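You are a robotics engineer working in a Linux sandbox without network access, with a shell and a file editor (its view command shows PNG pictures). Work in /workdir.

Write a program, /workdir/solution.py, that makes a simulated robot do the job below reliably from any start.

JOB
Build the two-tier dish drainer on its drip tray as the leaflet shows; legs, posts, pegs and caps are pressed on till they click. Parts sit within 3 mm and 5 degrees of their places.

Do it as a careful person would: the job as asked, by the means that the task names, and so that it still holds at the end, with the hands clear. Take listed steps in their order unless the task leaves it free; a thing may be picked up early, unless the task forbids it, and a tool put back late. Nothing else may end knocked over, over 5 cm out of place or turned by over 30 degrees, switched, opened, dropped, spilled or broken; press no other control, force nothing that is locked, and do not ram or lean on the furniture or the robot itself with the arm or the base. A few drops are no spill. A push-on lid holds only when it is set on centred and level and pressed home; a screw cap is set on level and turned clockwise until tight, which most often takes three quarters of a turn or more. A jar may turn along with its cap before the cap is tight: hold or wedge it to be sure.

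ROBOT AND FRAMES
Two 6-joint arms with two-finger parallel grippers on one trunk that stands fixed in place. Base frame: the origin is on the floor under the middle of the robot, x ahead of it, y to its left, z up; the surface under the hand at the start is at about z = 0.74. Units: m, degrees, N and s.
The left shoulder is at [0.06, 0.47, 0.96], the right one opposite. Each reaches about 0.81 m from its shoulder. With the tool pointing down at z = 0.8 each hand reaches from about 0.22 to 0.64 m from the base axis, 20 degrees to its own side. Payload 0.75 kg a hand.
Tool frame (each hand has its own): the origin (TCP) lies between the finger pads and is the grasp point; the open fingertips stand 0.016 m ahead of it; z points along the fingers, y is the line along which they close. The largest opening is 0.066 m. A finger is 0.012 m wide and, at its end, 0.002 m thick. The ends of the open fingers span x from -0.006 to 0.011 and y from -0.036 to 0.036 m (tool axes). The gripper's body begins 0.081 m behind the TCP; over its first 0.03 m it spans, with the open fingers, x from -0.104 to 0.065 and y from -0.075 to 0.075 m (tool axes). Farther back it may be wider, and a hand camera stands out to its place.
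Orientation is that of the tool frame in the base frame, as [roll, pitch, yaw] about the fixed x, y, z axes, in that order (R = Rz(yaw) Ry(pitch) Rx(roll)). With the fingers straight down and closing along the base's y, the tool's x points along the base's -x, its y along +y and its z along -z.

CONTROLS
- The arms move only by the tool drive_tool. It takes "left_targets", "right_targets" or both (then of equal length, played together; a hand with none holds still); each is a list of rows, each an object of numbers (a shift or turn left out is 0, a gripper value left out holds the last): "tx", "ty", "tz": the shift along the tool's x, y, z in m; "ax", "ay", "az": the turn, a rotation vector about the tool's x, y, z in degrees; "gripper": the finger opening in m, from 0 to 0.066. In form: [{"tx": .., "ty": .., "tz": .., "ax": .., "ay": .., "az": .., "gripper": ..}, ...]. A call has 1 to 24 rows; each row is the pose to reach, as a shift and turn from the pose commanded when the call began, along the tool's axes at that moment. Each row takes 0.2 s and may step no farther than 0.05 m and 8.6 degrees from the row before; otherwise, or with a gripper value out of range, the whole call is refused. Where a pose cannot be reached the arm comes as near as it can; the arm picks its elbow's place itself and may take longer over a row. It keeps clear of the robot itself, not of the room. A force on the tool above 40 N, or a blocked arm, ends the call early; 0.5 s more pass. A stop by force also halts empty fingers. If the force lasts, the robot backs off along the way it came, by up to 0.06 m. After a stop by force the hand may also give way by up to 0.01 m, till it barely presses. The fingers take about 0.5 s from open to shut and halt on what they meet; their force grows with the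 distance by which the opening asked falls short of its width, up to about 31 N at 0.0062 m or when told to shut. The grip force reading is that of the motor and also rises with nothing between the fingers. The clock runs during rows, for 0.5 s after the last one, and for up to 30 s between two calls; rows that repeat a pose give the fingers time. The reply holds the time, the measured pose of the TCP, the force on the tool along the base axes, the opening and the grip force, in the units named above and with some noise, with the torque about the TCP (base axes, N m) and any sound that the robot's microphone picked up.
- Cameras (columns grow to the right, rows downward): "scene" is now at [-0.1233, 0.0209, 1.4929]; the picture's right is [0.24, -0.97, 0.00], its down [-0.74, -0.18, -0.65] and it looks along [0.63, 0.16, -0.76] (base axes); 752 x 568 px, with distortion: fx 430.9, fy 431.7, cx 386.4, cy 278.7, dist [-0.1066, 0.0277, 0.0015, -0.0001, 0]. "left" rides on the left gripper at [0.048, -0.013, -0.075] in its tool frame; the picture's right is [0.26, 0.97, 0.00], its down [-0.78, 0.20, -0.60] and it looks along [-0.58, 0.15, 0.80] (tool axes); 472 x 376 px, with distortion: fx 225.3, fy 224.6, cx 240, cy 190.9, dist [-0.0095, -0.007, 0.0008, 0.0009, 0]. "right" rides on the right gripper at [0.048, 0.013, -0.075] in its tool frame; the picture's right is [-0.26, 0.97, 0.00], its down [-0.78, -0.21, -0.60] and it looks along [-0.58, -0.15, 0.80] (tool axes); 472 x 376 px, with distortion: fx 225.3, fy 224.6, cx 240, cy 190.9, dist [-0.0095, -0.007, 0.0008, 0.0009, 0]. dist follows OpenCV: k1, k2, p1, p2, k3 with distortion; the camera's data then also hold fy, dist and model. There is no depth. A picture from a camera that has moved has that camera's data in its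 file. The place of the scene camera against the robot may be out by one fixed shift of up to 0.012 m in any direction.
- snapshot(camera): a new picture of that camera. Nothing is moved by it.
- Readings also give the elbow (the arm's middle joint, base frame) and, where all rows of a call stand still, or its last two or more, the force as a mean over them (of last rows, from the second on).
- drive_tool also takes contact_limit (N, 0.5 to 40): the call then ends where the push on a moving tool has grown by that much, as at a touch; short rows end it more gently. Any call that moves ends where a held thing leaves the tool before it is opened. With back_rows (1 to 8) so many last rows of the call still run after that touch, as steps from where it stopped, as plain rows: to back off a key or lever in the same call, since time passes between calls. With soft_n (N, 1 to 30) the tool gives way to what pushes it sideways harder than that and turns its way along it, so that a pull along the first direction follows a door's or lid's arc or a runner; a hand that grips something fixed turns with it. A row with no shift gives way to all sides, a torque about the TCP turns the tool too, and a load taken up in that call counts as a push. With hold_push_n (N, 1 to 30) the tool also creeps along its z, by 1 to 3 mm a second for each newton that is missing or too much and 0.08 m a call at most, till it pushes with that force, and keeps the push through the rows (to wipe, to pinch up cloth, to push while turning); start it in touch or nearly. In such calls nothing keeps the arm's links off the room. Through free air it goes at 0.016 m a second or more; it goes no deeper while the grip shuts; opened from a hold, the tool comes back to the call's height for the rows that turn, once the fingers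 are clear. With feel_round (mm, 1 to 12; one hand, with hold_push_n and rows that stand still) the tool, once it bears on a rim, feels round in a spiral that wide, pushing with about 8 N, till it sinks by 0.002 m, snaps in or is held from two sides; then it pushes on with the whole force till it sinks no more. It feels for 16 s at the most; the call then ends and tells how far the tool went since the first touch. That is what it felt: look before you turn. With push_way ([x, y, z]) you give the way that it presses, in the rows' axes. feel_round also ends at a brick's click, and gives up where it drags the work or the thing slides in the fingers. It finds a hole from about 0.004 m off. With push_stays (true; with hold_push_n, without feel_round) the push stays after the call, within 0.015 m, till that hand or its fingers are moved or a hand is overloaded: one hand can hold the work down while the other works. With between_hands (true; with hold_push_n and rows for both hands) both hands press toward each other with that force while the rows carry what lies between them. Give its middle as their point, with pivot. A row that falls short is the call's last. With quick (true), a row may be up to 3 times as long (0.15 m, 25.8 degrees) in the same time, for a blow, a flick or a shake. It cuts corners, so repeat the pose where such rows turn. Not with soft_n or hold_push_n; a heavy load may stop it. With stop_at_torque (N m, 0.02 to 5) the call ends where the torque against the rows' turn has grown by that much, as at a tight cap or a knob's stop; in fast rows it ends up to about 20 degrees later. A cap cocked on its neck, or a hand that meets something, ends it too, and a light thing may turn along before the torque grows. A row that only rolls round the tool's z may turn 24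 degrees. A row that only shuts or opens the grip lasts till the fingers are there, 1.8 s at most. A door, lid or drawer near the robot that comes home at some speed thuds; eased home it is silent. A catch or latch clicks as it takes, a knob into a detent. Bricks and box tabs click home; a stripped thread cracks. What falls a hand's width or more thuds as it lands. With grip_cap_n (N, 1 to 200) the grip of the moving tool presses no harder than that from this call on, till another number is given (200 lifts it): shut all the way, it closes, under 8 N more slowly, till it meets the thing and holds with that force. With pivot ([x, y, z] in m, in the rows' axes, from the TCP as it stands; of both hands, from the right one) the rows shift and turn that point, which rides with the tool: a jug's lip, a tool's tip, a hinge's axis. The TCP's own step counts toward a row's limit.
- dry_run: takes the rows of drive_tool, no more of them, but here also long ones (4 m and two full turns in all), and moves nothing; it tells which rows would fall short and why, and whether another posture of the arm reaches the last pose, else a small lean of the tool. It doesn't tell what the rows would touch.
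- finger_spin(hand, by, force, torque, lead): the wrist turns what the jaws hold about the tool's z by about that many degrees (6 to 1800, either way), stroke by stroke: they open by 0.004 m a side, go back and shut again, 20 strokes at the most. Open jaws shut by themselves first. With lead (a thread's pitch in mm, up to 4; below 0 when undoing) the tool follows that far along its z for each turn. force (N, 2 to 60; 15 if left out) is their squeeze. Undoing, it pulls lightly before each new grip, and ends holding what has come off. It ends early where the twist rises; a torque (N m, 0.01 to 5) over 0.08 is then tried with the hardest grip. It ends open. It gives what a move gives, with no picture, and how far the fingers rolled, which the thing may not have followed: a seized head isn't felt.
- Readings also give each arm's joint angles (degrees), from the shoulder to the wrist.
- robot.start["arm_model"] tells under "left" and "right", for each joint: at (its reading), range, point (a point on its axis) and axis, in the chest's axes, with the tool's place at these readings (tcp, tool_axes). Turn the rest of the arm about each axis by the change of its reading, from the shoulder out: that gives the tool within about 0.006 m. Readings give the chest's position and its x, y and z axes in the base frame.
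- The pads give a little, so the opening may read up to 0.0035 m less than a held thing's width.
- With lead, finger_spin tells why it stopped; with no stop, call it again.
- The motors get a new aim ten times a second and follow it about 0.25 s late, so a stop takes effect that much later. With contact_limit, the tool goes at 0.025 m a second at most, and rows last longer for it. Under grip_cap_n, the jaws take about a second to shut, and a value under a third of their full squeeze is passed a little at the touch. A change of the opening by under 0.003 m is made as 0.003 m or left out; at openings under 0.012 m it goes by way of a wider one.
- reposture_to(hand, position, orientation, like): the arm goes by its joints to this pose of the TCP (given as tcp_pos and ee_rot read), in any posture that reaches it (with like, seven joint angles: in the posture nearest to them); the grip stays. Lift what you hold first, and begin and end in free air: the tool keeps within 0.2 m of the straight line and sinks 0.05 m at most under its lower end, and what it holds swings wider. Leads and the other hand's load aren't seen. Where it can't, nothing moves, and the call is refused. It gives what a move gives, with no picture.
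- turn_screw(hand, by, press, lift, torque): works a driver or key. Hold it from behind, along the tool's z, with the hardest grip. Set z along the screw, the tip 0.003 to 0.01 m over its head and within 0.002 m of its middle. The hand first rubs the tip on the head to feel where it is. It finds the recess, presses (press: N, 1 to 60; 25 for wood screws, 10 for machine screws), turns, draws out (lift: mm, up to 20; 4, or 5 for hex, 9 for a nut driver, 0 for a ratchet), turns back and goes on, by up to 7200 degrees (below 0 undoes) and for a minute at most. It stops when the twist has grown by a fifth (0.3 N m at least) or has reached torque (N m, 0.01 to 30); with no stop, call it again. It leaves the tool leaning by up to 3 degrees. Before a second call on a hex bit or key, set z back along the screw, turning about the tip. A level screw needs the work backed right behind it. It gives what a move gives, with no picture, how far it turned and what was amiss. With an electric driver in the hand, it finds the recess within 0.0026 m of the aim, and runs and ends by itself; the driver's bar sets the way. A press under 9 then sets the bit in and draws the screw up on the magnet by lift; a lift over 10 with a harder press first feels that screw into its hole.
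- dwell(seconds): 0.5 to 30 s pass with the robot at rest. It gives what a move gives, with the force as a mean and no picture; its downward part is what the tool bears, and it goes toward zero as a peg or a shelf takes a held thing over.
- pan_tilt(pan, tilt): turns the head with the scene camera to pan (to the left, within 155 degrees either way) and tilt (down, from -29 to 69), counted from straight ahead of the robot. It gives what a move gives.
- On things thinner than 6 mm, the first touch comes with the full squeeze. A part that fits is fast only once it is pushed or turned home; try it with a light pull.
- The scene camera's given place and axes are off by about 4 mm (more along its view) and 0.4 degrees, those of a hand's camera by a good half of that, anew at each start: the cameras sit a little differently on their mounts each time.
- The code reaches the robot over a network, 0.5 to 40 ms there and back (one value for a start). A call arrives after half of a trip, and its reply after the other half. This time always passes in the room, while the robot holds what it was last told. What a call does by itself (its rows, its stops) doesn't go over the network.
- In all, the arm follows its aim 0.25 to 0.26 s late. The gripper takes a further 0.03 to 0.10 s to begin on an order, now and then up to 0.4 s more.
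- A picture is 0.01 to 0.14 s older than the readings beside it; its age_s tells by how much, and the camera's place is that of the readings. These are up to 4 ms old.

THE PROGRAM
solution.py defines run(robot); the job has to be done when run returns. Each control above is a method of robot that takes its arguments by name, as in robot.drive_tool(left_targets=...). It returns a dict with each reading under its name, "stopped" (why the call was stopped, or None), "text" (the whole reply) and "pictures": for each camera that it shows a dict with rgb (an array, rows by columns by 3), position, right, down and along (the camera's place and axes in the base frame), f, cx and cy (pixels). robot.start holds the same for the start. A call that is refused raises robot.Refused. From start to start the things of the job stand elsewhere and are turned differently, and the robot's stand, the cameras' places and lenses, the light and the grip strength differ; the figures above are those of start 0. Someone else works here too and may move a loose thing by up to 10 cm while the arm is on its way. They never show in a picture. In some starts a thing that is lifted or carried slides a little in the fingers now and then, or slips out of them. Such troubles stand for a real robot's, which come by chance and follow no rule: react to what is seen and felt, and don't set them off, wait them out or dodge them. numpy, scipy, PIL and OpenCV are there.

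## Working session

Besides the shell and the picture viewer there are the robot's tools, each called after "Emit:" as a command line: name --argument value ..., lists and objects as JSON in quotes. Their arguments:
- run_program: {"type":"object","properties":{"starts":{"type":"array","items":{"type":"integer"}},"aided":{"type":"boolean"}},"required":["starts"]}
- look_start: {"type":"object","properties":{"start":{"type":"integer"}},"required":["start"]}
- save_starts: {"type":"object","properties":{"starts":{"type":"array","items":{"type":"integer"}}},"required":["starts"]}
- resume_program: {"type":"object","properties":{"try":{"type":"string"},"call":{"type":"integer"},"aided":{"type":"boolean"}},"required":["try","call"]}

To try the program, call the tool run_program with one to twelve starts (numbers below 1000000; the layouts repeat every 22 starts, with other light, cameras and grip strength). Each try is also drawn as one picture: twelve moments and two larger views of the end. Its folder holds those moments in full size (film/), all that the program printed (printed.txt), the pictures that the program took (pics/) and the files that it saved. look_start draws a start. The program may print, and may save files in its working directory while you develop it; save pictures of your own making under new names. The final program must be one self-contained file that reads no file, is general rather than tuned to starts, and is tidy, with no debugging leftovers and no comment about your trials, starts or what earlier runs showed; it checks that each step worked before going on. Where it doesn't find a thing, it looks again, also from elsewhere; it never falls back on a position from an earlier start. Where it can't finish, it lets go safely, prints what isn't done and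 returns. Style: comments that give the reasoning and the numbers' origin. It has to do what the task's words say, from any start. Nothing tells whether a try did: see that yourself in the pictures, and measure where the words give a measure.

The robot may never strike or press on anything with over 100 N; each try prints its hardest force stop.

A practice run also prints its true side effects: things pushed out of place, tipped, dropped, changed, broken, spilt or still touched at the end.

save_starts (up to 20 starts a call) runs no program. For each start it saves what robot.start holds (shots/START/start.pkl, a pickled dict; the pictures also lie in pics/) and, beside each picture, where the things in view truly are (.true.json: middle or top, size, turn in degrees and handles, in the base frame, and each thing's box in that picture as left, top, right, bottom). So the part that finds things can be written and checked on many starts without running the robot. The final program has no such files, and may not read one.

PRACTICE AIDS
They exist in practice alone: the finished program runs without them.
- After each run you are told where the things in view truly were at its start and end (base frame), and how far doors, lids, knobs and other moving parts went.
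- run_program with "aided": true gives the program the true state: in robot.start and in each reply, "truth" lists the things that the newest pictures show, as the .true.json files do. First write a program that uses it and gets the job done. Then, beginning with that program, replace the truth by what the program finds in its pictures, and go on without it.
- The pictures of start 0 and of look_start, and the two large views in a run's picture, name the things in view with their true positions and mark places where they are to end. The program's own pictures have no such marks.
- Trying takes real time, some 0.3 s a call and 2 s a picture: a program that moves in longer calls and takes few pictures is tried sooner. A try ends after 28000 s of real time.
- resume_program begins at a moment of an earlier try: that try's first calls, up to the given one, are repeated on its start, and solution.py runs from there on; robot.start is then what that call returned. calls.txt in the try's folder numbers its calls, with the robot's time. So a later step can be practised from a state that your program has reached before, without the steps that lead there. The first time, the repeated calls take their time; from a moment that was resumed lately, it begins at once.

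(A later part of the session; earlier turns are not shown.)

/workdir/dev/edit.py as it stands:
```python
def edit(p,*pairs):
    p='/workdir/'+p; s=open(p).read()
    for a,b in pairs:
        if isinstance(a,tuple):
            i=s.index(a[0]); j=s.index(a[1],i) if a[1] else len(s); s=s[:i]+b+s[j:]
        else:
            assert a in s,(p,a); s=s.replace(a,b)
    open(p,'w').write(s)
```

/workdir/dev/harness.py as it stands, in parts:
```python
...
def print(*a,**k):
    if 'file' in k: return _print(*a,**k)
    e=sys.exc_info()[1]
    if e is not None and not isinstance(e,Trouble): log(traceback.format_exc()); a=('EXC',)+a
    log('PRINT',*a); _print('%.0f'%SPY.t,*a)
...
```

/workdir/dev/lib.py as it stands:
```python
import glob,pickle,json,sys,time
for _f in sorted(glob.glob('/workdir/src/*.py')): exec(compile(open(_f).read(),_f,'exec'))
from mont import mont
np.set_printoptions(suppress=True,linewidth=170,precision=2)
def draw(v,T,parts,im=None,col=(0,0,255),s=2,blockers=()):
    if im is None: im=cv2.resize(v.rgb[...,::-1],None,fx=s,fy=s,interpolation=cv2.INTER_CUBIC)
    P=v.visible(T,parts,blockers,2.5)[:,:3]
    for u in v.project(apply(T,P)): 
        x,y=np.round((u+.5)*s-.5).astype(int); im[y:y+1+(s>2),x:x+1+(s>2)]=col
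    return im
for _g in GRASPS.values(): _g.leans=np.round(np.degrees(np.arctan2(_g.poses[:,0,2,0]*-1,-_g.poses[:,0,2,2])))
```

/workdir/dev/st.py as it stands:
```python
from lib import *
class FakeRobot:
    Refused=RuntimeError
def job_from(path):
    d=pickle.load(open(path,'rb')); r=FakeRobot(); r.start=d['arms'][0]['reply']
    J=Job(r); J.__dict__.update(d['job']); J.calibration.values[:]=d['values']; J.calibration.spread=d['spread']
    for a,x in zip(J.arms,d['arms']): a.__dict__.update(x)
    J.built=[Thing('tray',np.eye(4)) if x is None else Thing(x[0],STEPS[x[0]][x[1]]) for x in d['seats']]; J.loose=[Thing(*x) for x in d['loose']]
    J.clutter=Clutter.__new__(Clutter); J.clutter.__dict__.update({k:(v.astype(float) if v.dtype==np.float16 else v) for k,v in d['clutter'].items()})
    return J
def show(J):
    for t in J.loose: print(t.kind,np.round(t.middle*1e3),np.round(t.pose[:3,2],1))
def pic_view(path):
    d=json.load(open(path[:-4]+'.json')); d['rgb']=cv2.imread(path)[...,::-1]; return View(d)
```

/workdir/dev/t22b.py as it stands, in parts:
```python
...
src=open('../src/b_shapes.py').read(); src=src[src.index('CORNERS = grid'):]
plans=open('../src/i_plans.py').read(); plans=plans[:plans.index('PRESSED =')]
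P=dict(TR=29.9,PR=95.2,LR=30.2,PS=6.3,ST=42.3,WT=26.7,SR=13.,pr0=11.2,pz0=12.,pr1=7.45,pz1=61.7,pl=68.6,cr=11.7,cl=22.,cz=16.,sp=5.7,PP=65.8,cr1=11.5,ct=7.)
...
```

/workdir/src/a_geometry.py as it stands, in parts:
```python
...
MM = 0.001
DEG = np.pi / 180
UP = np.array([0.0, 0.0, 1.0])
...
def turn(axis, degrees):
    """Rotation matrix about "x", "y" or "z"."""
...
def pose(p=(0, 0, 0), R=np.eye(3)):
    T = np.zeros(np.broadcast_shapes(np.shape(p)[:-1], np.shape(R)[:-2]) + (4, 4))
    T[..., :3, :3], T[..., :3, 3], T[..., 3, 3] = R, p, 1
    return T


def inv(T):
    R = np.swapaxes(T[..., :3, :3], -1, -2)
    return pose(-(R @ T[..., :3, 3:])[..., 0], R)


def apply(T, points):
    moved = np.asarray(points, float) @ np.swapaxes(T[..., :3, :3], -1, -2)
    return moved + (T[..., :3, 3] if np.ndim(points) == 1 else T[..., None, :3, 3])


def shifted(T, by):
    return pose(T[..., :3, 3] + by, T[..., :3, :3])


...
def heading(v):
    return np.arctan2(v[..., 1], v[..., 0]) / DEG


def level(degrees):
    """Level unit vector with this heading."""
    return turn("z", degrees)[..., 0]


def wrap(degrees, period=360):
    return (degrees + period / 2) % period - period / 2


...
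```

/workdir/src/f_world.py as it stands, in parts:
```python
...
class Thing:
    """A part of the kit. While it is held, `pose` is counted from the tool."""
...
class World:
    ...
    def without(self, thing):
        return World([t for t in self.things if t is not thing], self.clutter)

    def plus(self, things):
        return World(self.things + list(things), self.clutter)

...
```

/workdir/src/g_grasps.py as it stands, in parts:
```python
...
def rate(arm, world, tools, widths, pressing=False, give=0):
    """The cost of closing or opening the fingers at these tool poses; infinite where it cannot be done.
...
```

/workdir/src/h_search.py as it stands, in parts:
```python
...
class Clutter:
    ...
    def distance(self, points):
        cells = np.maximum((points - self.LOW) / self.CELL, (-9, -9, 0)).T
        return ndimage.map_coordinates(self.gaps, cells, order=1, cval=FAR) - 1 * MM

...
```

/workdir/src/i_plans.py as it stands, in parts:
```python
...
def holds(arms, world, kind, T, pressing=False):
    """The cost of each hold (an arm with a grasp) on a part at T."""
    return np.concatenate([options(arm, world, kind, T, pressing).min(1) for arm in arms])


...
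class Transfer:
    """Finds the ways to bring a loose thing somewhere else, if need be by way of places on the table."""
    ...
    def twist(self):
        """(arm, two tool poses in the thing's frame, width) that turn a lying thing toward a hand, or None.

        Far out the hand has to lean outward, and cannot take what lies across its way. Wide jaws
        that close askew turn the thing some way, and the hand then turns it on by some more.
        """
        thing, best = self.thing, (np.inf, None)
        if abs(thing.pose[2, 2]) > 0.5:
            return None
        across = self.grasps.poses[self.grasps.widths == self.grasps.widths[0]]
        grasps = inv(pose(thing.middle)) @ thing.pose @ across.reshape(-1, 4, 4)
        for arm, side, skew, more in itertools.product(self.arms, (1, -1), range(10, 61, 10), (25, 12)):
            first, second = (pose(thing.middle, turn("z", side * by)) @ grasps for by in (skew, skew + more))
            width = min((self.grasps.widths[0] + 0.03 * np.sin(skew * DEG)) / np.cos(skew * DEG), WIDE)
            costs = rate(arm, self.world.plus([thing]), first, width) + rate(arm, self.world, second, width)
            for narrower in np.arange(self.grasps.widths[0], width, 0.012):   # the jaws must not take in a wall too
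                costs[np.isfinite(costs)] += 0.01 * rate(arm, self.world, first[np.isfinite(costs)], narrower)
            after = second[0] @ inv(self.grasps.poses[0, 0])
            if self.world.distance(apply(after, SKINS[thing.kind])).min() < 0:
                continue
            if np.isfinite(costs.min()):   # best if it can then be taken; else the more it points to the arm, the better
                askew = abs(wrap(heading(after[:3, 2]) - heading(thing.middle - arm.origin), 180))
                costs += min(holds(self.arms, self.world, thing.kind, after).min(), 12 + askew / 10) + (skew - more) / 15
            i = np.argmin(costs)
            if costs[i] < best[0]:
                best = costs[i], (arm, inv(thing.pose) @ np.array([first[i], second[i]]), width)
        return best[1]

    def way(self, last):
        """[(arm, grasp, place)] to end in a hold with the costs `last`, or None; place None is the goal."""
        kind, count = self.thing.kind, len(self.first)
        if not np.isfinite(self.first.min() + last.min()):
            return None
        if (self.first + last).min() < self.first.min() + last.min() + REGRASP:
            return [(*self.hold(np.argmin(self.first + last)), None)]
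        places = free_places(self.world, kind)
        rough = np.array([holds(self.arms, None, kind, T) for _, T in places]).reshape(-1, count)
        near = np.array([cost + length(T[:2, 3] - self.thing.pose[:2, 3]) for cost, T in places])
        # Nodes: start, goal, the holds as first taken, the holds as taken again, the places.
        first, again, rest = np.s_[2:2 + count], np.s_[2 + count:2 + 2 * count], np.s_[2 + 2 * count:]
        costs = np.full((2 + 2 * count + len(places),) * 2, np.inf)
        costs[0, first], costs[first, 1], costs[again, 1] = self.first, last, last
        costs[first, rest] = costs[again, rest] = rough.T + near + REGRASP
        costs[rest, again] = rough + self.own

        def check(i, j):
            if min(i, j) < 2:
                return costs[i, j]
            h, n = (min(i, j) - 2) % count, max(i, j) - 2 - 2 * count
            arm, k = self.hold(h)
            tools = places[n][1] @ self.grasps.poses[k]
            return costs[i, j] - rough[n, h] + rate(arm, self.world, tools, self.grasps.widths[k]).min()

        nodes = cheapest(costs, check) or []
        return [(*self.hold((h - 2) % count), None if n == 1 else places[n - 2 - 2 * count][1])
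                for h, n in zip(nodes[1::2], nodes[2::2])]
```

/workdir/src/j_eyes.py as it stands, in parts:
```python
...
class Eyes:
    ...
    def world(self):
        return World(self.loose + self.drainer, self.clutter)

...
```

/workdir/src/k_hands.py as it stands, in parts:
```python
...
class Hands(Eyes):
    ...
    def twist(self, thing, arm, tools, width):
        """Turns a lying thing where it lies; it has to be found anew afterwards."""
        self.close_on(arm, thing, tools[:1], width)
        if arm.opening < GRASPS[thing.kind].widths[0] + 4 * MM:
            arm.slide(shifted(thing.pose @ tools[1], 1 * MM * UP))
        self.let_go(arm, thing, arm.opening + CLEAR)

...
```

View /tmp/a.png

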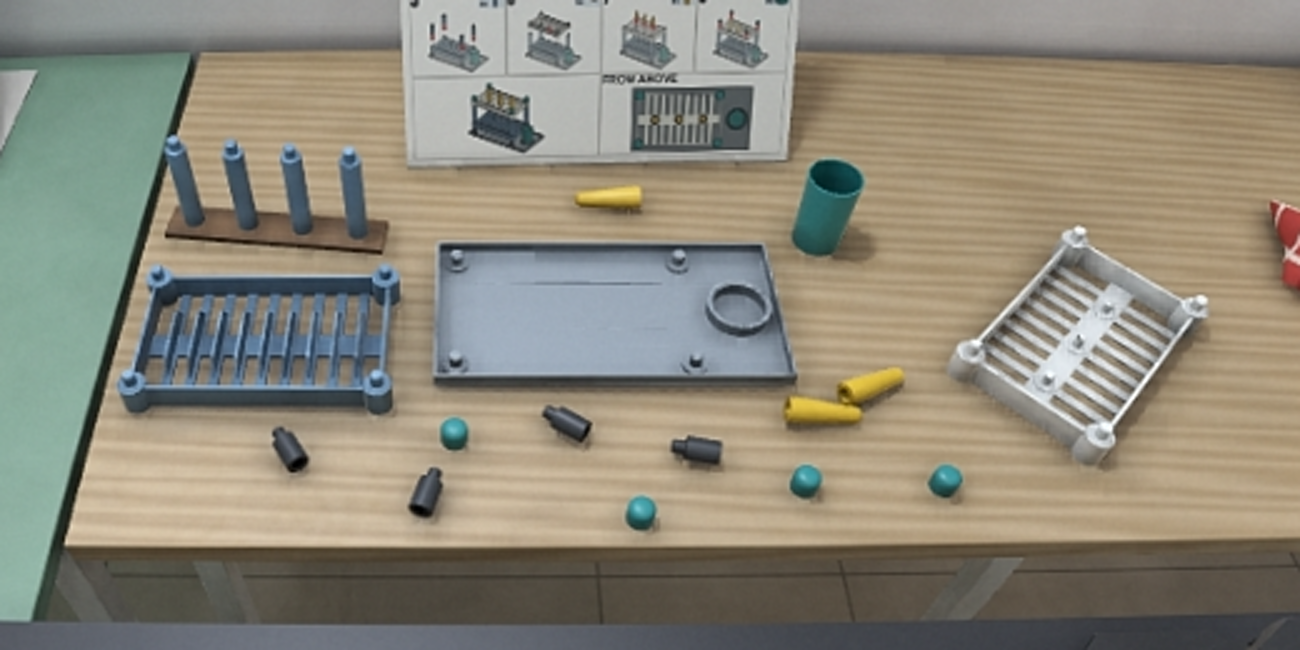

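```bash
cd /workdir/dev; cat > t53.py <<'E'
from st import *
np.seterr(all='ignore')
J=job_from(sorted(glob.glob('../runs/026_start210/state*'),key=lambda s:int(s.split('state')[1][:-4]))[0])
t=[t for t in J.loose if t.kind=='peg'][0]; w=J.world.without(t); a=J.arms[1]
print('rows dx, cols dy; G grasp, T twist')
for rot in (0,-20,20):
  print('rot',rot)
  for dx in (0,-10,-20,-30,-45):
    row=''
    for dy in (0,-15,-30,-45,-60):
        T=pose(t.middle+np.array([dx,dy,0])*MM,turn('z',rot))@inv(pose(t.middle))@t.pose; x=Transfer([a],w,Thing('peg',T)); t0=time.time()
        row+=' G%4.1f'%x.first.min() if np.isfinite(x.first.min()) else '  T   ' if x.twist() else '  .   '
    print('%4d'%dx,row,'%.1fs'%(time.time()-t0))
# where can the fingertips get to
for r in np.arange(.70,.76,.005):
    P=a.origin*(1,1,0)+r*level(25)+(0,0,TABLE+.008); ok=[]
    for yaw in range(-90,91,15):
        for roll in (0,):
            R=np.array([turn('z',25+yaw)@turn('y',-l)@DOWN@turn('z',f) for l in range(0,91,3) for f in (0,180)])
            c=rate(a,w,pose(P,R)@pose(-PAD-3.5*MM*UP),0.0)
            if np.isfinite(c.min()): ok.append(yaw)
    print('%.3f'%r,ok)
E
python t53.py
```

```text
rows dx, cols dy; G grasp, T twist
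rot 0
   0   .     T     T     T     T    0.2s
 -10   T     T     T     T     T    0.3s
 -20   T     T     T     T     T    0.4s
 -30   T     T    G10.6 G 8.2 G 5.9 0.0s
 -45  G 9.7 G 8.9 G 8.6 G 8.5 G 8.5 0.0s
rot -20
   0   T     T    G 9.5 G 8.9 G10.5 0.0s
 -10  G 9.6 G 8.9 G 8.6 G 8.3 G 7.8 0.0s
 -20  G 8.6 G 8.5 G 8.1 G 7.9 G 7.7 0.0s
 -30  G 8.8 G 8.5 G 7.6 G 6.0 G 5.5 0.0s
 -45   .     .    G 8.5 G 7.6 G 6.8 0.0s
rot 20
   0   .     .     .     .     .    0.1s
 -10   .     .     .     T     T    0.2s
 -20   .     .     T     T     T    0.3s
 -30   .     T     T     T    G 7.6 0.0s
 -45   .     .    G 9.8 G 6.4 G 5.7 0.0s
0.700 [-30, -15, 0, 15, 30]
0.705 [-30, -15, 0, 15, 30]
0.710 [-30, -15, 0, 15]
0.715 [-15, 0, 15]
0.720 [-15, 0, 15]
0.725 [-15, 0, 15]
0.730 [0]
0.735 []
0.740 []
0.745 []
0.750 []
0.755 []
0.760 []
```

```bash
cd /workdir/dev; cat > t54.py <<'E'
from st import *
np.seterr(all='ignore')
J=job_from(sorted(glob.glob('../runs/026_start210/state*'),key=lambda s:int(s.split('state')[1][:-4]))[0])
t=[t for t in J.loose if t.kind=='peg'][0]; w=J.world.without(t); a=J.arms[1]; G=GRASPS['peg']
across=G.poses[G.widths==G.widths[0]].reshape(-1,4,4)
for dz in (0,-8,-16,-24,8):
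  row=''
  for skew in (40,45,50,55,60,65,70,75):
    g=inv(pose(t.middle))@t.pose@pose((0,0,dz*MM))@across; c=apply(t.pose,(0,0,(30+dz)*MM)); g=inv(pose(c))@t.pose@pose((0,0,dz*MM))@across
    best=min(rate(a,w.plus([t]),pose(c,turn('z',s*skew))@g,WIDE).min() for s in (1,-1)); b2=min(rate(a,w,pose(c,turn('z',s*skew))@g,WIDE).min() for s in (1,-1))
    row+=' %4.1f/%4.1f'%(best,b2)
  print(dz,row)
E
python t54.py; grep -h "TWIST" -A6 ../runs/*/log.txt | grep "TWIST\|closed" | cut -c1-150 | head -40
```

```text
0   inf/ inf  inf/ inf  inf/ inf  inf/ inf  4.3/ 2.8  inf/ 1.8  inf/ 1.8  inf/ 1.8
-8   inf/ inf  inf/ inf  inf/ inf  3.8/ 3.7  3.3/ 2.5  inf/ 1.9  inf/ 1.5  inf/ 1.6
-16   inf/ inf  inf/ inf  inf/ inf  3.0/ 2.5  3.0/ 2.1  inf/ 1.9  inf/ 1.6  inf/ 1.4
-24   inf/ inf  inf/ inf  inf/ inf  3.2/ 1.9  inf/ 1.6  inf/ 1.6  inf/ 1.5  inf/ 1.4
8   inf/ inf  inf/ inf  inf/ inf  inf/ inf  inf/ 3.2  inf/ 2.4  inf/ 2.1  inf/ 2.4
 44  104.5 ===== TWIST left leg [640.1  71.6 750.4] heading 18 radial -34 skew 30
 52  126.7  closed 19.7 off [-0.8  0.7  0.8 -0.3  0.1  0.1] q [-39.8  68.7  39.3  28.2  41.3 -45.8]
 46  113.8 ===== TWIST right peg [621.3 -42.  749.6] heading -93 radial 37 skew -30
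 52  133.4  closed 19.8 off [-1.7 -0.1 -0.6  0.1 -0.4 -0. ] q [ 32.1  70.2  38.7  33.3  37.9 -51.2]
195  361.9 ===== TWIST left leg [280.1 168.4 750.4] heading 115 radial -54 skew 20
202  382.4  closed 20.0 off [-0.6  0.   1.5  0.  -0.   0.4] q [-53.   34.4 102.8  -1.7  54.8  -5.3]
208  393.4 ===== TWIST left leg [280.1 166.8 750.4] heading 162 radial -54 skew -20
214  412.6  closed 19.8 off [ 1.   0.   0.4 -0.1  0.3  0.1] q [-52.3  34.3 102.8  -3.3  55.2 -10.5]
226  442.2 ===== TWIST left leg [282.5 167.1 750.1] heading 116 radial -54 skew 20
232  457.9  closed 20.2 off [ 0.4  0.6  0.9 -0.1 -0.   0. ] q [-52.4  34.5 102.6  -1.9  55.4  -6.8]
438  797.5 ===== TWIST left post [726.2 233.2 750.3] heading 44 radial -19 skew 50
 77  169.0 ===== TWIST right peg [ 735.4 -365.4  749. ] heading -56 radial 9 skew -30
 82  180.3  closed 18.5 off [-1.6  0.1 -0.1 -0.1 -0.3  0.1] q [ 16.4  64.5  47.8 -36.5  43.9  63.4]
 50  127.3 ===== TWIST right peg [627.7 -72.  749.4] heading 148 radial 35 skew -40
 59  155.6  closed 17.1 off [ 0.9 -0.9  0.6 -0.1  0.1 -0.1] q [  41.4   69.    39.1  -30.6   45.7 -126.1]
 49  122.7 ===== TWIST right peg [ 659.3 -303.5  749.6] heading -77 radial 15 skew -30
212  411.2 ===== TWIST left leg [644.   55.7 750.3] heading -144 radial -35 skew -50
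235  464.8 ===== TWIST left leg [645.5  56.7 748.8] heading -141 radial -35 skew 50
242  484.2  closed 19.9 off [ 0.7  0.2  2.   0.   0.2 -0.2] q [-40.5  70.   42.   39.2  32.3 124.4]
 51  120.9 ===== TWIST right peg [ 697.2 -138.9  749.7] heading 88 radial 27 skew 50
172  340.1 ===== TWIST right leg [528.1 -25.1 756.3] heading 136 radial 43 skew 50
179  357.6  closed 34.2 off [-1.1  0.7  0.3 -0.1 -0.1 -0.1] q [ 48.6  66.1  38.5 -20.1  59.6  53.4]
186  370.4 ===== TWIST right leg [524.  -16.6 756.2] heading 164 radial 44 skew 40
196  396.6  closed 19.5 off [ 1.8 -0.5  2.1  0.  -0.   0. ] q [ 47.4  61.8  47.9 -14.   49.1  32.6]
198  407.0 ===== TWIST right leg [ 398.3 -147.1  750.2] heading 76 radial 43 skew 29
205  429.3  closed 25.6 off [ 0.7  1.9 -0.9  0.2  0.4  1.5] q [ 49.6  39.7  91.2 -20.   49.8 140.7]
211  439.2 ===== TWIST right leg [ 397.7 -147.   750.4] heading 107 radial 44 skew 29
216  462.3  closed 29.2 off [-4.4  2.4  1.   0.   0.1  2. ] q [ 53.3  38.9  96.3 -36.9  45.5 129.7]
238  510.0 ===== TWIST right leg [ 406.3 -163.3  750.7] heading -46 radial 41 skew 39
245  527.7 ===== TWIST right leg [ 401.  -155.6  749.3] heading 130 radial 43 skew -30
252  549.1  closed 28.1 off [ 1.2 -1.2 -0.1  0.3 -0.2  1.1] q [  35.7   39.3   92.6   21.4   48.5 -137.9]
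259  561.7 ===== TWIST right leg [ 403.4 -159.6  750.3] heading 166 radial 42 skew 29
265  587.3  closed 31.0 off [ 0.   0.3  0.3 -0.4  0.2  1.2] q [ 40.4  33.5 104.3   7.4  27.   24.3]
 42  112.1 ===== TWIST left leg [641.2  72.4 750.5] heading 17 radial -35 skew 20
 48  141.8  closed 19.7 off [-0.8 -0.2  0.3 -0.1 -0.1  0. ] q [-39.4  65.3  45.7  24.7  37.9 -57.7]
 60  166.6 ===== TWIST right peg [619.7 -39.1 749.7] heading -94 radial 38 skew -30
 67  180.0 ===== TWIST right peg [619.7 -40.7 749.6] heading -87 radial 37 skew -40
 73  194.0  closed 20.2 off [-2.5 -0.4 -0.4 -0.1 -0.2 -0.2] q [ 34.   68.   43.1  24.2  30.8 -35.3]
 45  117.9 ===== TWIST right peg [ 722.9 -297.1  749.7] heading 139 radial 14 skew -40
 52  147.3  closed 19.0 off [ 0.  -0.3  0.8  0.1 -0.   0.3] q [  17.5   61.8   54.2  -20.8   30.5 -147.3]
```

```bash
cd /workdir/dev; sed -n 1,112p ../src/a_geometry.py | grep -A6 "^def apply\|^def shifted\|^def pose"; python - <<'E'
from edit import edit
edit('src/i_plans.py',
(('''        thing, best = self.thing, (np.inf, None)''','''    def way(self, last)'''),
'''        thing, best, narrow = self.thing, (np.inf, None), self.grasps.widths[0]
        if abs(thing.pose[2, 2]) > 0.5:
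            return None
        across = self.grasps.poses[self.grasps.widths == narrow].reshape(-1, 4, 4)
        grasps = thing.pose @ np.concatenate([shifted(across, along * MM * UP) for along in (0, -8, 8)])
        pads = apply(grasps, PAD[None])[:, 0]

        def turned(rows, by):
            return pose(pads[rows], turn("z", by)) @ shifted(grasps[rows], -pads[rows])

        for arm, side, skew in itertools.product(self.arms, (1, -1), (10, 20, 30, 40, 50, 55, 60)):
            width = min((narrow + 0.03 * np.sin(skew * DEG)) / np.cos(skew * DEG), WIDE)
            rows = np.arange(len(grasps))
            own = rate(arm, self.world.plus([thing]), turned(rows, side * skew), width) + (rows >= len(across))
            for narrower in np.arange(narrow, width, 0.012):   # the jaws must not take in a wall too
                rows = rows[np.isfinite(own[rows])]
                own[rows] += 0.01 * rate(arm, self.world, turned(rows, side * skew), narrower)
            for more in (25, 12, 0) if len(rows) else ():
                costs = own[rows] + rate(arm, self.world, turned(rows, side * (skew + more)), narrow + 2 * CLEAR)
                row = rows[np.argmin(costs)]
                tools = inv(thing.pose) @ np.array([turned(row, side * by) for by in (skew, skew + more)])
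                after = thing.pose @ tools[1] @ inv(grasps[row]) @ thing.pose
                if self.world.distance(apply(after, SKINS[thing.kind])).min() < 0:
                    continue
                # Best if it can then be taken; else the more it points to the arm, the better.
                askew = abs(wrap(heading(after[:3, 2]) - heading(thing.middle - arm.origin), 180))
                cost = min(holds(self.arms, self.world, thing.kind, after).min(), 12 + askew / 10)
                cost += costs.min() + (skew - more) / 15
                if cost < best[0]:
                    best = cost, (arm, tools, width)
        return best[1]

'''))
E
time python t46.py; python t53.py | head -20
```

```text
def pose(p=(0, 0, 0), R=np.eye(3)):
    T = np.zeros(np.broadcast_shapes(np.shape(p)[:-1], np.shape(R)[:-2]) + (4, 4))
    T[..., :3, :3], T[..., :3, 3], T[..., 3, 3] = R, p, 1
    return T


def inv(T):
--
def apply(T, points):
    moved = np.asarray(points, float) @ np.swapaxes(T[..., :3, :3], -1, -2)
    return moved + (T[..., :3, 3] if np.ndim(points) == 1 else T[..., None, :3, 3])


def shifted(T, by):
    return pose(T[..., :3, 3] + by, T[..., :3, :3])


def from_six(v):
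    """Pose from a shift and a rotation vector (radians)."""
    return pose(v[:3], cv2.Rodrigues(np.array(v[3:], float))[0])
[ 704. -141.  750.] [-0.17  0.98 -0.08] far 0.7222320901867061 radial 27.05440140201358 hd 99.84986885505536
  all inf False
  empty inf True
  drainer inf False
  clutter inf True
  loose inf True
[ 421. -313.  750.] [-0.07 -0.99 -0.08] far 0.3924349658966498 radial 23.457579247917014 hd -94.09002476279059
  all 2.845329179283647 True
  empty 1.605295806590759 True
  drainer 1.605295806590759 True
  clutter 1.605295806590759 True
  loose 2.825022297546712 True
[ 454. -364.  749.] [ 0.41 -0.91 -0.08] far 0.4069814466473964 radial 15.071350344912398 hd -65.82936424328986
  all 2.0804734036265216 True
  empty 1.6246082176931838 True
  drainer 1.6246082176931838 True
  clutter 1.6246082176931838 True
  loose 2.0804734036265216 True
[ 0.07 -0.03  0.03 -0.1  -0.56  0.01  0.    0.    0.   -0.    0.    0.    0.    0.   -0.  ]
rows dx, cols dy; G grasp, T twist
rot 0
   0   .     T     T     T     T    0.3s
 -10   T     T     T     T     T    0.5s
 -20   T     T     T     T     T    0.6s
 -30   T     T    G10.6 G 8.2 G 5.9 0.0s
 -45  G 9.7 G 8.9 G 8.6 G 8.5 G 8.5 0.0s
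rot -20
   0   T     T    G 9.5 G 8.9 G10.5 0.0s
 -10  G 9.6 G 8.9 G 8.6 G 8.3 G 7.8 0.0s
 -20  G 8.6 G 8.5 G 8.1 G 7.9 G 7.7 0.0s
 -30  G 8.8 G 8.5 G 7.6 G 6.0 G 5.5 0.0s
 -45   T     T    G 8.5 G 7.6 G 6.8 0.0s
rot 20
   0   .     T     T     T     T    0.3s
 -10   T     T     T     T     T    0.3s
 -20   T     T     T     T     T    0.5s
 -30   T     T     T     T    G 7.6 0.0s
 -45   .     .    G 9.8 G 6.4 G 5.7 0.0s
0.700 [-30, -15, 0, 15, 30]
real	0m26.166s
user	0m37.665s
sys	0m4.389s
```

```bash
cd /workdir/dev; cat > t54.py <<'E'
from st import *
np.seterr(all='ignore')
J=job_from(sorted(glob.glob('../runs/026_start210/state*'),key=lambda s:int(s.split('state')[1][:-4]))[0])
t=[t for t in J.loose if t.kind=='peg'][0]; w=J.world.without(t); a=J.arms[1]; G=GRASPS['peg']
across=G.poses[G.widths==G.widths[0]].reshape(-1,4,4)
for dz in (0,-8,8):
  for skew in (-60,-55,-50,50,55,60):
    g=t.pose@shifted(across,dz*MM*UP); p=apply(g,PAD); T=pose(p,turn('z',skew))@shifted(g,-p)
    c=rate(a,w.plus([t]),T,WIDE)
    for i in np.nonzero(np.isfinite(c))[0]:
        after=T[i]@inv(g[i])@t.pose
        print(dz,skew,'%.1f'%c[i],T[i][:3,2],T[i][:3,1],[round(rate(a,w,T[i:i+1],x)[0],1) for x in (.02,.032,.044,.056)],'%.3f'%w.distance(apply(after,SKINS['peg'])).min())
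E
python t54.py
```

```text
(no output)
```

```bash
cd /workdir/dev; cat > t54.py <<'E'
from st import *
np.seterr(all='ignore')
J=job_from(sorted(glob.glob('../runs/026_start210/state*'),key=lambda s:int(s.split('state')[1][:-4]))[0])
t=[t for t in J.loose if t.kind=='peg'][0]; w=J.world.without(t); a=J.arms[1]; G=GRASPS['peg']
across=G.poses[G.widths==G.widths[0]].reshape(-1,4,4)
for dz in (0,-8,8):
  for skew in (-60,-55,-50,50,55,60):
    g=t.pose@shifted(across,dz*MM*UP); p=np.tile(apply(t.pose,(0,0,(30+dz)*MM)),(len(g),1)); T=pose(p,turn('z',skew))@shifted(g,-p)
    c=rate(a,w.plus([t]),T,WIDE)
    for i in np.nonzero(np.isfinite(c))[0]:
        after=T[i]@inv(g[i])@t.pose
        print(dz,skew,'%.1f'%c[i],T[i][:3,2],T[i][:3,1],(apply(g[i],PAD)-p[i])*1e3,[round(rate(a,w,T[i:i+1],x)[0],1) for x in (.02,.032,.044,.056)],'%.3f'%w.distance(apply(after,SKINS['peg'])).min())
E
python t54.py
```

```text
0 -60 4.5 [ 0.53  0.44 -0.73] [-0.64  0.77  0.  ] [ 0.41 -2.37  2.54] [np.float64(2.8), np.float64(2.8), np.float64(2.8), np.float64(2.8)] 0.042
0 -60 4.3 [ 0.5   0.42 -0.76] [ 0.64 -0.77 -0.  ] [ 0.39 -2.24  2.66] [np.float64(2.9), np.float64(2.9), np.float64(2.9), np.float64(2.9)] 0.042
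-8 -60 3.6 [ 0.53  0.44 -0.73] [-0.64  0.77  0.  ] [ 0.41 -2.37  2.54] [np.float64(2.5), np.float64(2.5), np.float64(2.5), np.float64(2.5)] 0.035
-8 -60 3.3 [ 0.5   0.42 -0.76] [ 0.64 -0.77 -0.  ] [ 0.39 -2.24  2.66] [np.float64(2.9), np.float64(2.9), np.float64(2.9), np.float64(2.9)] 0.035
-8 -55 3.8 [ 0.49  0.49 -0.73] [-0.71  0.71  0.  ] [ 0.41 -2.37  2.54] [np.float64(3.7), np.float64(3.7), np.float64(3.7), np.float64(3.7)] 0.038
-8 -55 4.4 [ 0.46  0.46 -0.76] [ 0.71 -0.71 -0.  ] [ 0.39 -2.24  2.66] [np.float64(4.2), np.float64(4.2), np.float64(4.2), np.float64(4.2)] 0.038
```

```bash
cd /workdir/dev; python - <<'E'
from edit import edit
edit('src/i_plans.py',
('''        grasps = thing.pose @ np.concatenate([shifted(across, along * MM * UP) for along in (0, -8, 8)])
        pads = apply(grasps, PAD[None])[:, 0]
''','''        grasps = np.concatenate([shifted(across, along * MM * UP) for along in (0, -8, 8)])
        grasps, pivots = thing.pose @ grasps, apply(thing.pose, apply(grasps, PAD) * UP)
'''),
('pose(pads[rows], turn("z", by)) @ shifted(grasps[rows], -pads[rows])','pose(pivots[rows], turn("z", by)) @ shifted(grasps[rows], -pivots[rows])'))
E
python t53.py | head -20
```

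```text
rows dx, cols dy; G grasp, T twist
rot 0
   0   .     T     T     T     T    0.2s
 -10   T     T     T     T     T    0.4s
 -20   T     T     T     T     T    0.5s
 -30   T     T    G10.6 G 8.2 G 5.9 0.0s
 -45  G 9.7 G 8.9 G 8.6 G 8.5 G 8.5 0.0s
rot -20
   0   T     T    G 9.5 G 8.9 G10.5 0.0s
 -10  G 9.6 G 8.9 G 8.6 G 8.3 G 7.8 0.0s
 -20  G 8.6 G 8.5 G 8.1 G 7.9 G 7.7 0.0s
 -30  G 8.8 G 8.5 G 7.6 G 6.0 G 5.5 0.0s
 -45   T     T    G 8.5 G 7.6 G 6.8 0.0s
rot 20
   0   .     T     T     T     T    0.3s
 -10   T     T     T     T     T    0.3s
 -20   T     T     T     T     T    0.4s
 -30   T     T     T     T    G 7.6 0.0s
 -45   .     .    G 9.8 G 6.4 G 5.7 0.0s
0.700 [-30, -15, 0, 15, 30]
```

```bash
cd /workdir/dev; python - <<'E'
from edit import edit
edit('src/i_plans.py',
(('''        across = self.grasps.poses[self.grasps.widths == narrow]''','''        def turned(rows, by)'''),
'''        # The usual grasps across the axis, and the same moved along it.
        moved = [(shifted(T, along * UP), point * MM + along * UP, abs(along) / 0.02) for along in np.arange(-2, 3) * 8 * MM
                 for poses, point, width in zip(self.grasps.poses, self.grasps.points, self.grasps.widths)
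                 if width == narrow and 0.01 < point[2] * MM + along < thing.shape.high[2] - 0.01 for T in poses]
        grasps, pivots, odd = map(np.array, zip(*moved))
        grasps, pivots = thing.pose @ grasps, apply(thing.pose, pivots)

'''),
(' + (rows >= len(across))',' + odd'))
E
time python t53.py | head -20
```

```text
rows dx, cols dy; G grasp, T twist
rot 0
   0   T     T     T     T     T    0.5s
 -10   T     T     T     T     T    0.7s
 -20   T     T     T     T     T    0.8s
 -30   T     T    G10.6 G 8.2 G 5.9 0.0s
 -45  G 9.7 G 8.9 G 8.6 G 8.5 G 8.5 0.0s
rot -20
   0   T     T    G 9.5 G 8.9 G10.5 0.0s
 -10  G 9.6 G 8.9 G 8.6 G 8.3 G 7.8 0.0s
 -20  G 8.6 G 8.5 G 8.1 G 7.9 G 7.7 0.0s
 -30  G 8.8 G 8.5 G 7.6 G 6.0 G 5.5 0.0s
 -45   T     T    G 8.5 G 7.6 G 6.8 0.0s
rot 20
   0   .     T     T     T     T    0.4s
 -10   T     T     T     T     T    0.5s
 -20   T     T     T     T     T    0.8s
 -30   T     T     T     T    G 7.6 0.0s
 -45   .     .    G 9.8 G 6.4 G 5.7 0.0s
0.700 [-30, -15, 0, 15, 30]
real	0m22.539s
user	0m39.518s
sys	0m2.318s
```

```bash
cd /workdir/dev; ls /tmp/w*.pkl | wc -l; (timeout 560 python t19.py 1 0 1 2 3 4 5 6 7 8 9 10 > /tmp/o1.txt 2>&1 & timeout 560 python t19.py 1 11 12 13 14 15 16 17 18 19 20 21 > /tmp/o2.txt 2>&1; wait); cat /tmp/o1.txt /tmp/o2.txt | cut -c1-330
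```

```text
22
0 60s ok  leg:l58 leg:l122>(53,60) leg:l-38 leg:l-90>(53,60) leg:l102>(33,35) leg:l45 leg:l-38 pla:l-12[0, 0] cup:l38 pos:l12 pos:l24 pos:l12 pos:l12 gla:l-36[112, 0] peg:r102!4>(43,-10) peg:r114>(33,-15) peg:l-42 peg:l-45 peg:r-58 cap:l12 cap:l38 cap:l12 cap:l12
1 47s ok  TWIST leg leg:l128>(43,20) leg:l-45 leg:r-52 leg:l-48 leg:l-48 pla:l-24[0, 0] cup:r38 pos:l24 pos:l-58 pos:l12 pos:l38 gla:r32[0, 0] peg:r-90>(48,-40) peg:r-52 peg:r-66 peg:r-42 cap:l24 cap:r24 cap:r-45 cap:r12
2 54s ok  TWIST peg peg:r-52>(53,-50) leg:l-90>(48,30) leg:l48 leg:r52 leg:l52>(53,30) leg:l-0 leg:l-52 pla:l-12[0, 0] cup:r24 pos:l12 pos:l32 pos:l12 pos:l12 gla:r40[0, 0] peg:r-58 peg:r-58 peg:r24 cap:l12 cap:r32 cap:l12 cap:r12
3 50s ok  peg:r122>(53,-35) cap:r42>(63,-20) leg:l-90>(33,5) leg:r-42 leg:l52 leg:l58 leg:l-52 pla:l-12[22, 0] cup:r24 pos:l58 pos:l24 pos:l32 pos:l12 gla:r24[0, 0] peg:r-42 peg:r-58 peg:r-42 cap:r24 cap:l32 cap:r12 cap:r38
4 57s ok  cap:r42>(58,-45) leg:r114>(33,10) leg:l-45 leg:r-66>(33,-10) leg:r-42 leg:l45 leg:l-52 pla:l-12[0, 0] cup:r12 pos:l12 pos:l42 pos:l12 pos:l24 gla:r40[0, 0] peg:r-52 peg:r-66 peg:r-42 cap:l38 cap:r32 cap:l12 cap:r12
5 33s {'peg': 1, 'cap': 4}  leg:l122>(53,40) leg:l-38 leg:r52 leg:r45 leg:r-52 pla:l-24[0, 0] cup:r12 pos:l32 pos:l-58 pos:l24 pos:l32 gla:r24[0, 0] peg:r-66 peg:r-58 [no peg can be brought to its seat] [no peg can be brought to its seat] [no peg can be brought to its seat]
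6 63s ok  leg:r58 leg:r58 leg:l-52 leg:r-52 pla:l-36[0, 67] cup:r32 pos:l32 pos:l45>(38,10) pos:r45 pos:l24 pos:l58 gla:r12[0, 0] peg:r114>(53,-45) peg:r-42 peg:r-102>(53,-40) peg:r-42 peg:r-102>(53,-40) peg:r-42 cap:l38 cap:r12 cap:r24 cap:r12
7 64s ok  peg:r114>(53,-40) TWIST peg peg:r52>(63,-35) leg:r-52 leg:r45 leg:r-42 leg:r122>(48,-35) leg:r-52 pla:l-36[0, 67] cup:r12 pos:r58!5 pos:l42 pos:l58 pos:l24 gla:r-12[0, 0] peg:r12 peg:r128>(43,-40) peg:r-42 peg:r-42 cap:r12 cap:l32 cap:r-0 cap:r24
8 60s ok  leg:l52 leg:l52 leg:l-52 leg:l-48 pla:l-0[0, 0] cup:r24 pos:l12 pos:l38 pos:l12 pos:l12 gla:r40[112, 0] peg:l-45 peg:r-66 peg:r-42 cap:l24 cap:r45 cap:l-0 cap:r24
9 67s ok  leg:r-48 leg:l-78>(58,40) leg:l58 leg:r-52 leg:l-38 pla:l-24[0, 0] cup:r12 pos:l52 pos:l38 pos:l32 pos:l12 gla:r-24[0, 0] peg:r78 peg:r102>(53,-50) peg:r-42 peg:r102>(53,-30) peg:r-42 cap:r24 cap:l24 cap:r12 cap:l12
11 70s ok  leg:r-52 leg:r-78>(58,-55) leg:r-38 leg:l-48 pos:l45>(53,45) TWIST leg leg:l-45>(63,40) leg:l32 pla:l-36[0, 67] cup:r24 pos:l-58>(38,10) pos:r45 pos:l32 pos:l-58 pos:l12 gla:r-12[0, 0] peg:r78 peg:r-66 peg:r90>(58,-40) peg:r-42 cap:r12 cap:l32 cap:r12 cap:r32
12 38s {'peg': 2, 'cap': 4}  TWIST peg peg:r138>(53,-40) leg:l58^5 leg:r78>(38,-10) leg:r-38 leg:l66 leg:r-52 pla:l40[0, 67] cup:r12 pos:l42 pos:l45>(38,10) pos:l-58>(33,-5) pos:r45 pos:l32 pos:r-58 gla:r24[0, 0] peg:r-42 [no peg can be brought to its seat] [no peg can be brought to its seat] [no peg can be brought to its seat]
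13 59s ok  cap:r32>(58,-50) leg:r-45!3>(33,5) leg:l32 leg:r-42 leg:l66 leg:r-48 pla:l-24[44, 0] cup:r12 pos:l24 pos:l45>(38,15) pos:r45 pos:l12 pos:l45 gla:r-12[0, 0] peg:r114>(53,-40) peg:r-42 peg:r-42 peg:r-42 cap:l24 cap:r12 cap:r-24 cap:r12
14 45s {'peg': 1, 'cap': 4}  leg:l52 leg:r52 leg:r-38 leg:r48 pla:l32[44, 0] cup:r12 pos:l32 pos:l45>(38,10) pos:r45 pos:l12 pos:l52 gla:r-24[0, 0] peg:r-66 peg:r102>(53,-40) peg:r-42 [no peg can be brought to its seat] [no peg can be brought to its seat] [no peg can be brought to its seat]
15 39s {'peg': 2, 'cap': 4}  leg:l45 leg:r132!5>(43,-60) leg:r-38 leg:l45 leg:l-38 pla:l24[0, 0] cup:r12 pos:l12 pos:l-58 pos:l12 pos:l32 gla:r32[0, 0] peg:r-58 [no peg can be brought to its seat] [no peg can be brought to its seat] [no peg can be brought to its seat]
16 37s {'peg': 2, 'cap': 4}  cap:r42>(53,-35) leg:l45 leg:r-42 leg:l-45 leg:r-52 pla:l-0[0, 0]>(49,24) pla:l40[88, 0] cup:r42 pos:l48 pos:l45>(43,10) pos:r45 pos:l38 pos:l-52>(43,10) pos:r45 gla:r24[0, 0] peg:r-42 [no peg can be brought to its seat] [no peg can be brought to its seat] [no peg can be brought to its seat]
17 65s ok  cap:l32>(53,55) leg:r52 leg:l58 leg:l-90>(58,60) leg:l-38 leg:r-42 pla:l-12[0, 0] cup:r38 pos:l32 pos:l12 pos:l12 pos:l12 gla:r-36[112, 0] peg:r66>(38,-15) peg:r114>(33,10) peg:l-48 peg:l-45 peg:r38 cap:r38 cap:l12 cap:l12 cap:r24
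18 45s ok  peg:r-52>(58,-35) leg:l-66>(58,30) leg:l-38 leg:r58 leg:l58 leg:r-52 pla:l-36[0, 67] cup:r12 pos:l52 pos:r58 pos:l32 pos:l-58 gla:r-12[0, 0] peg:r-42 peg:r-58 peg:r12 cap:l38 cap:r12 cap:r24 cap:r12
19 73s ok  peg:r58>(53,-35) leg:l-78>(53,40) leg:l-38 leg:r58 leg:l-45 leg:r-52 pla:l40[44, 0] cup:r38 pos:l42 pos:l45>(38,10) pos:r45 pos:l24 pos:l52 gla:r-12[0, 0] peg:r-42 peg:r-66 peg:r12 cap:l32 cap:r24 cap:r32 cap:r12
20 66s ok  cap:l42>(53,55) leg:l-38 leg:r-52 leg:r52 leg:r-52 pla:l-12[0, 0] cup:r12 pos:l12 pos:l45 pos:l12 pos:l24 gla:r-36[0, 0] peg:r-90>(53,-25) peg:r-52 peg:r-58 peg:r-42 cap:l12 cap:r38 cap:l12 cap:r12
```

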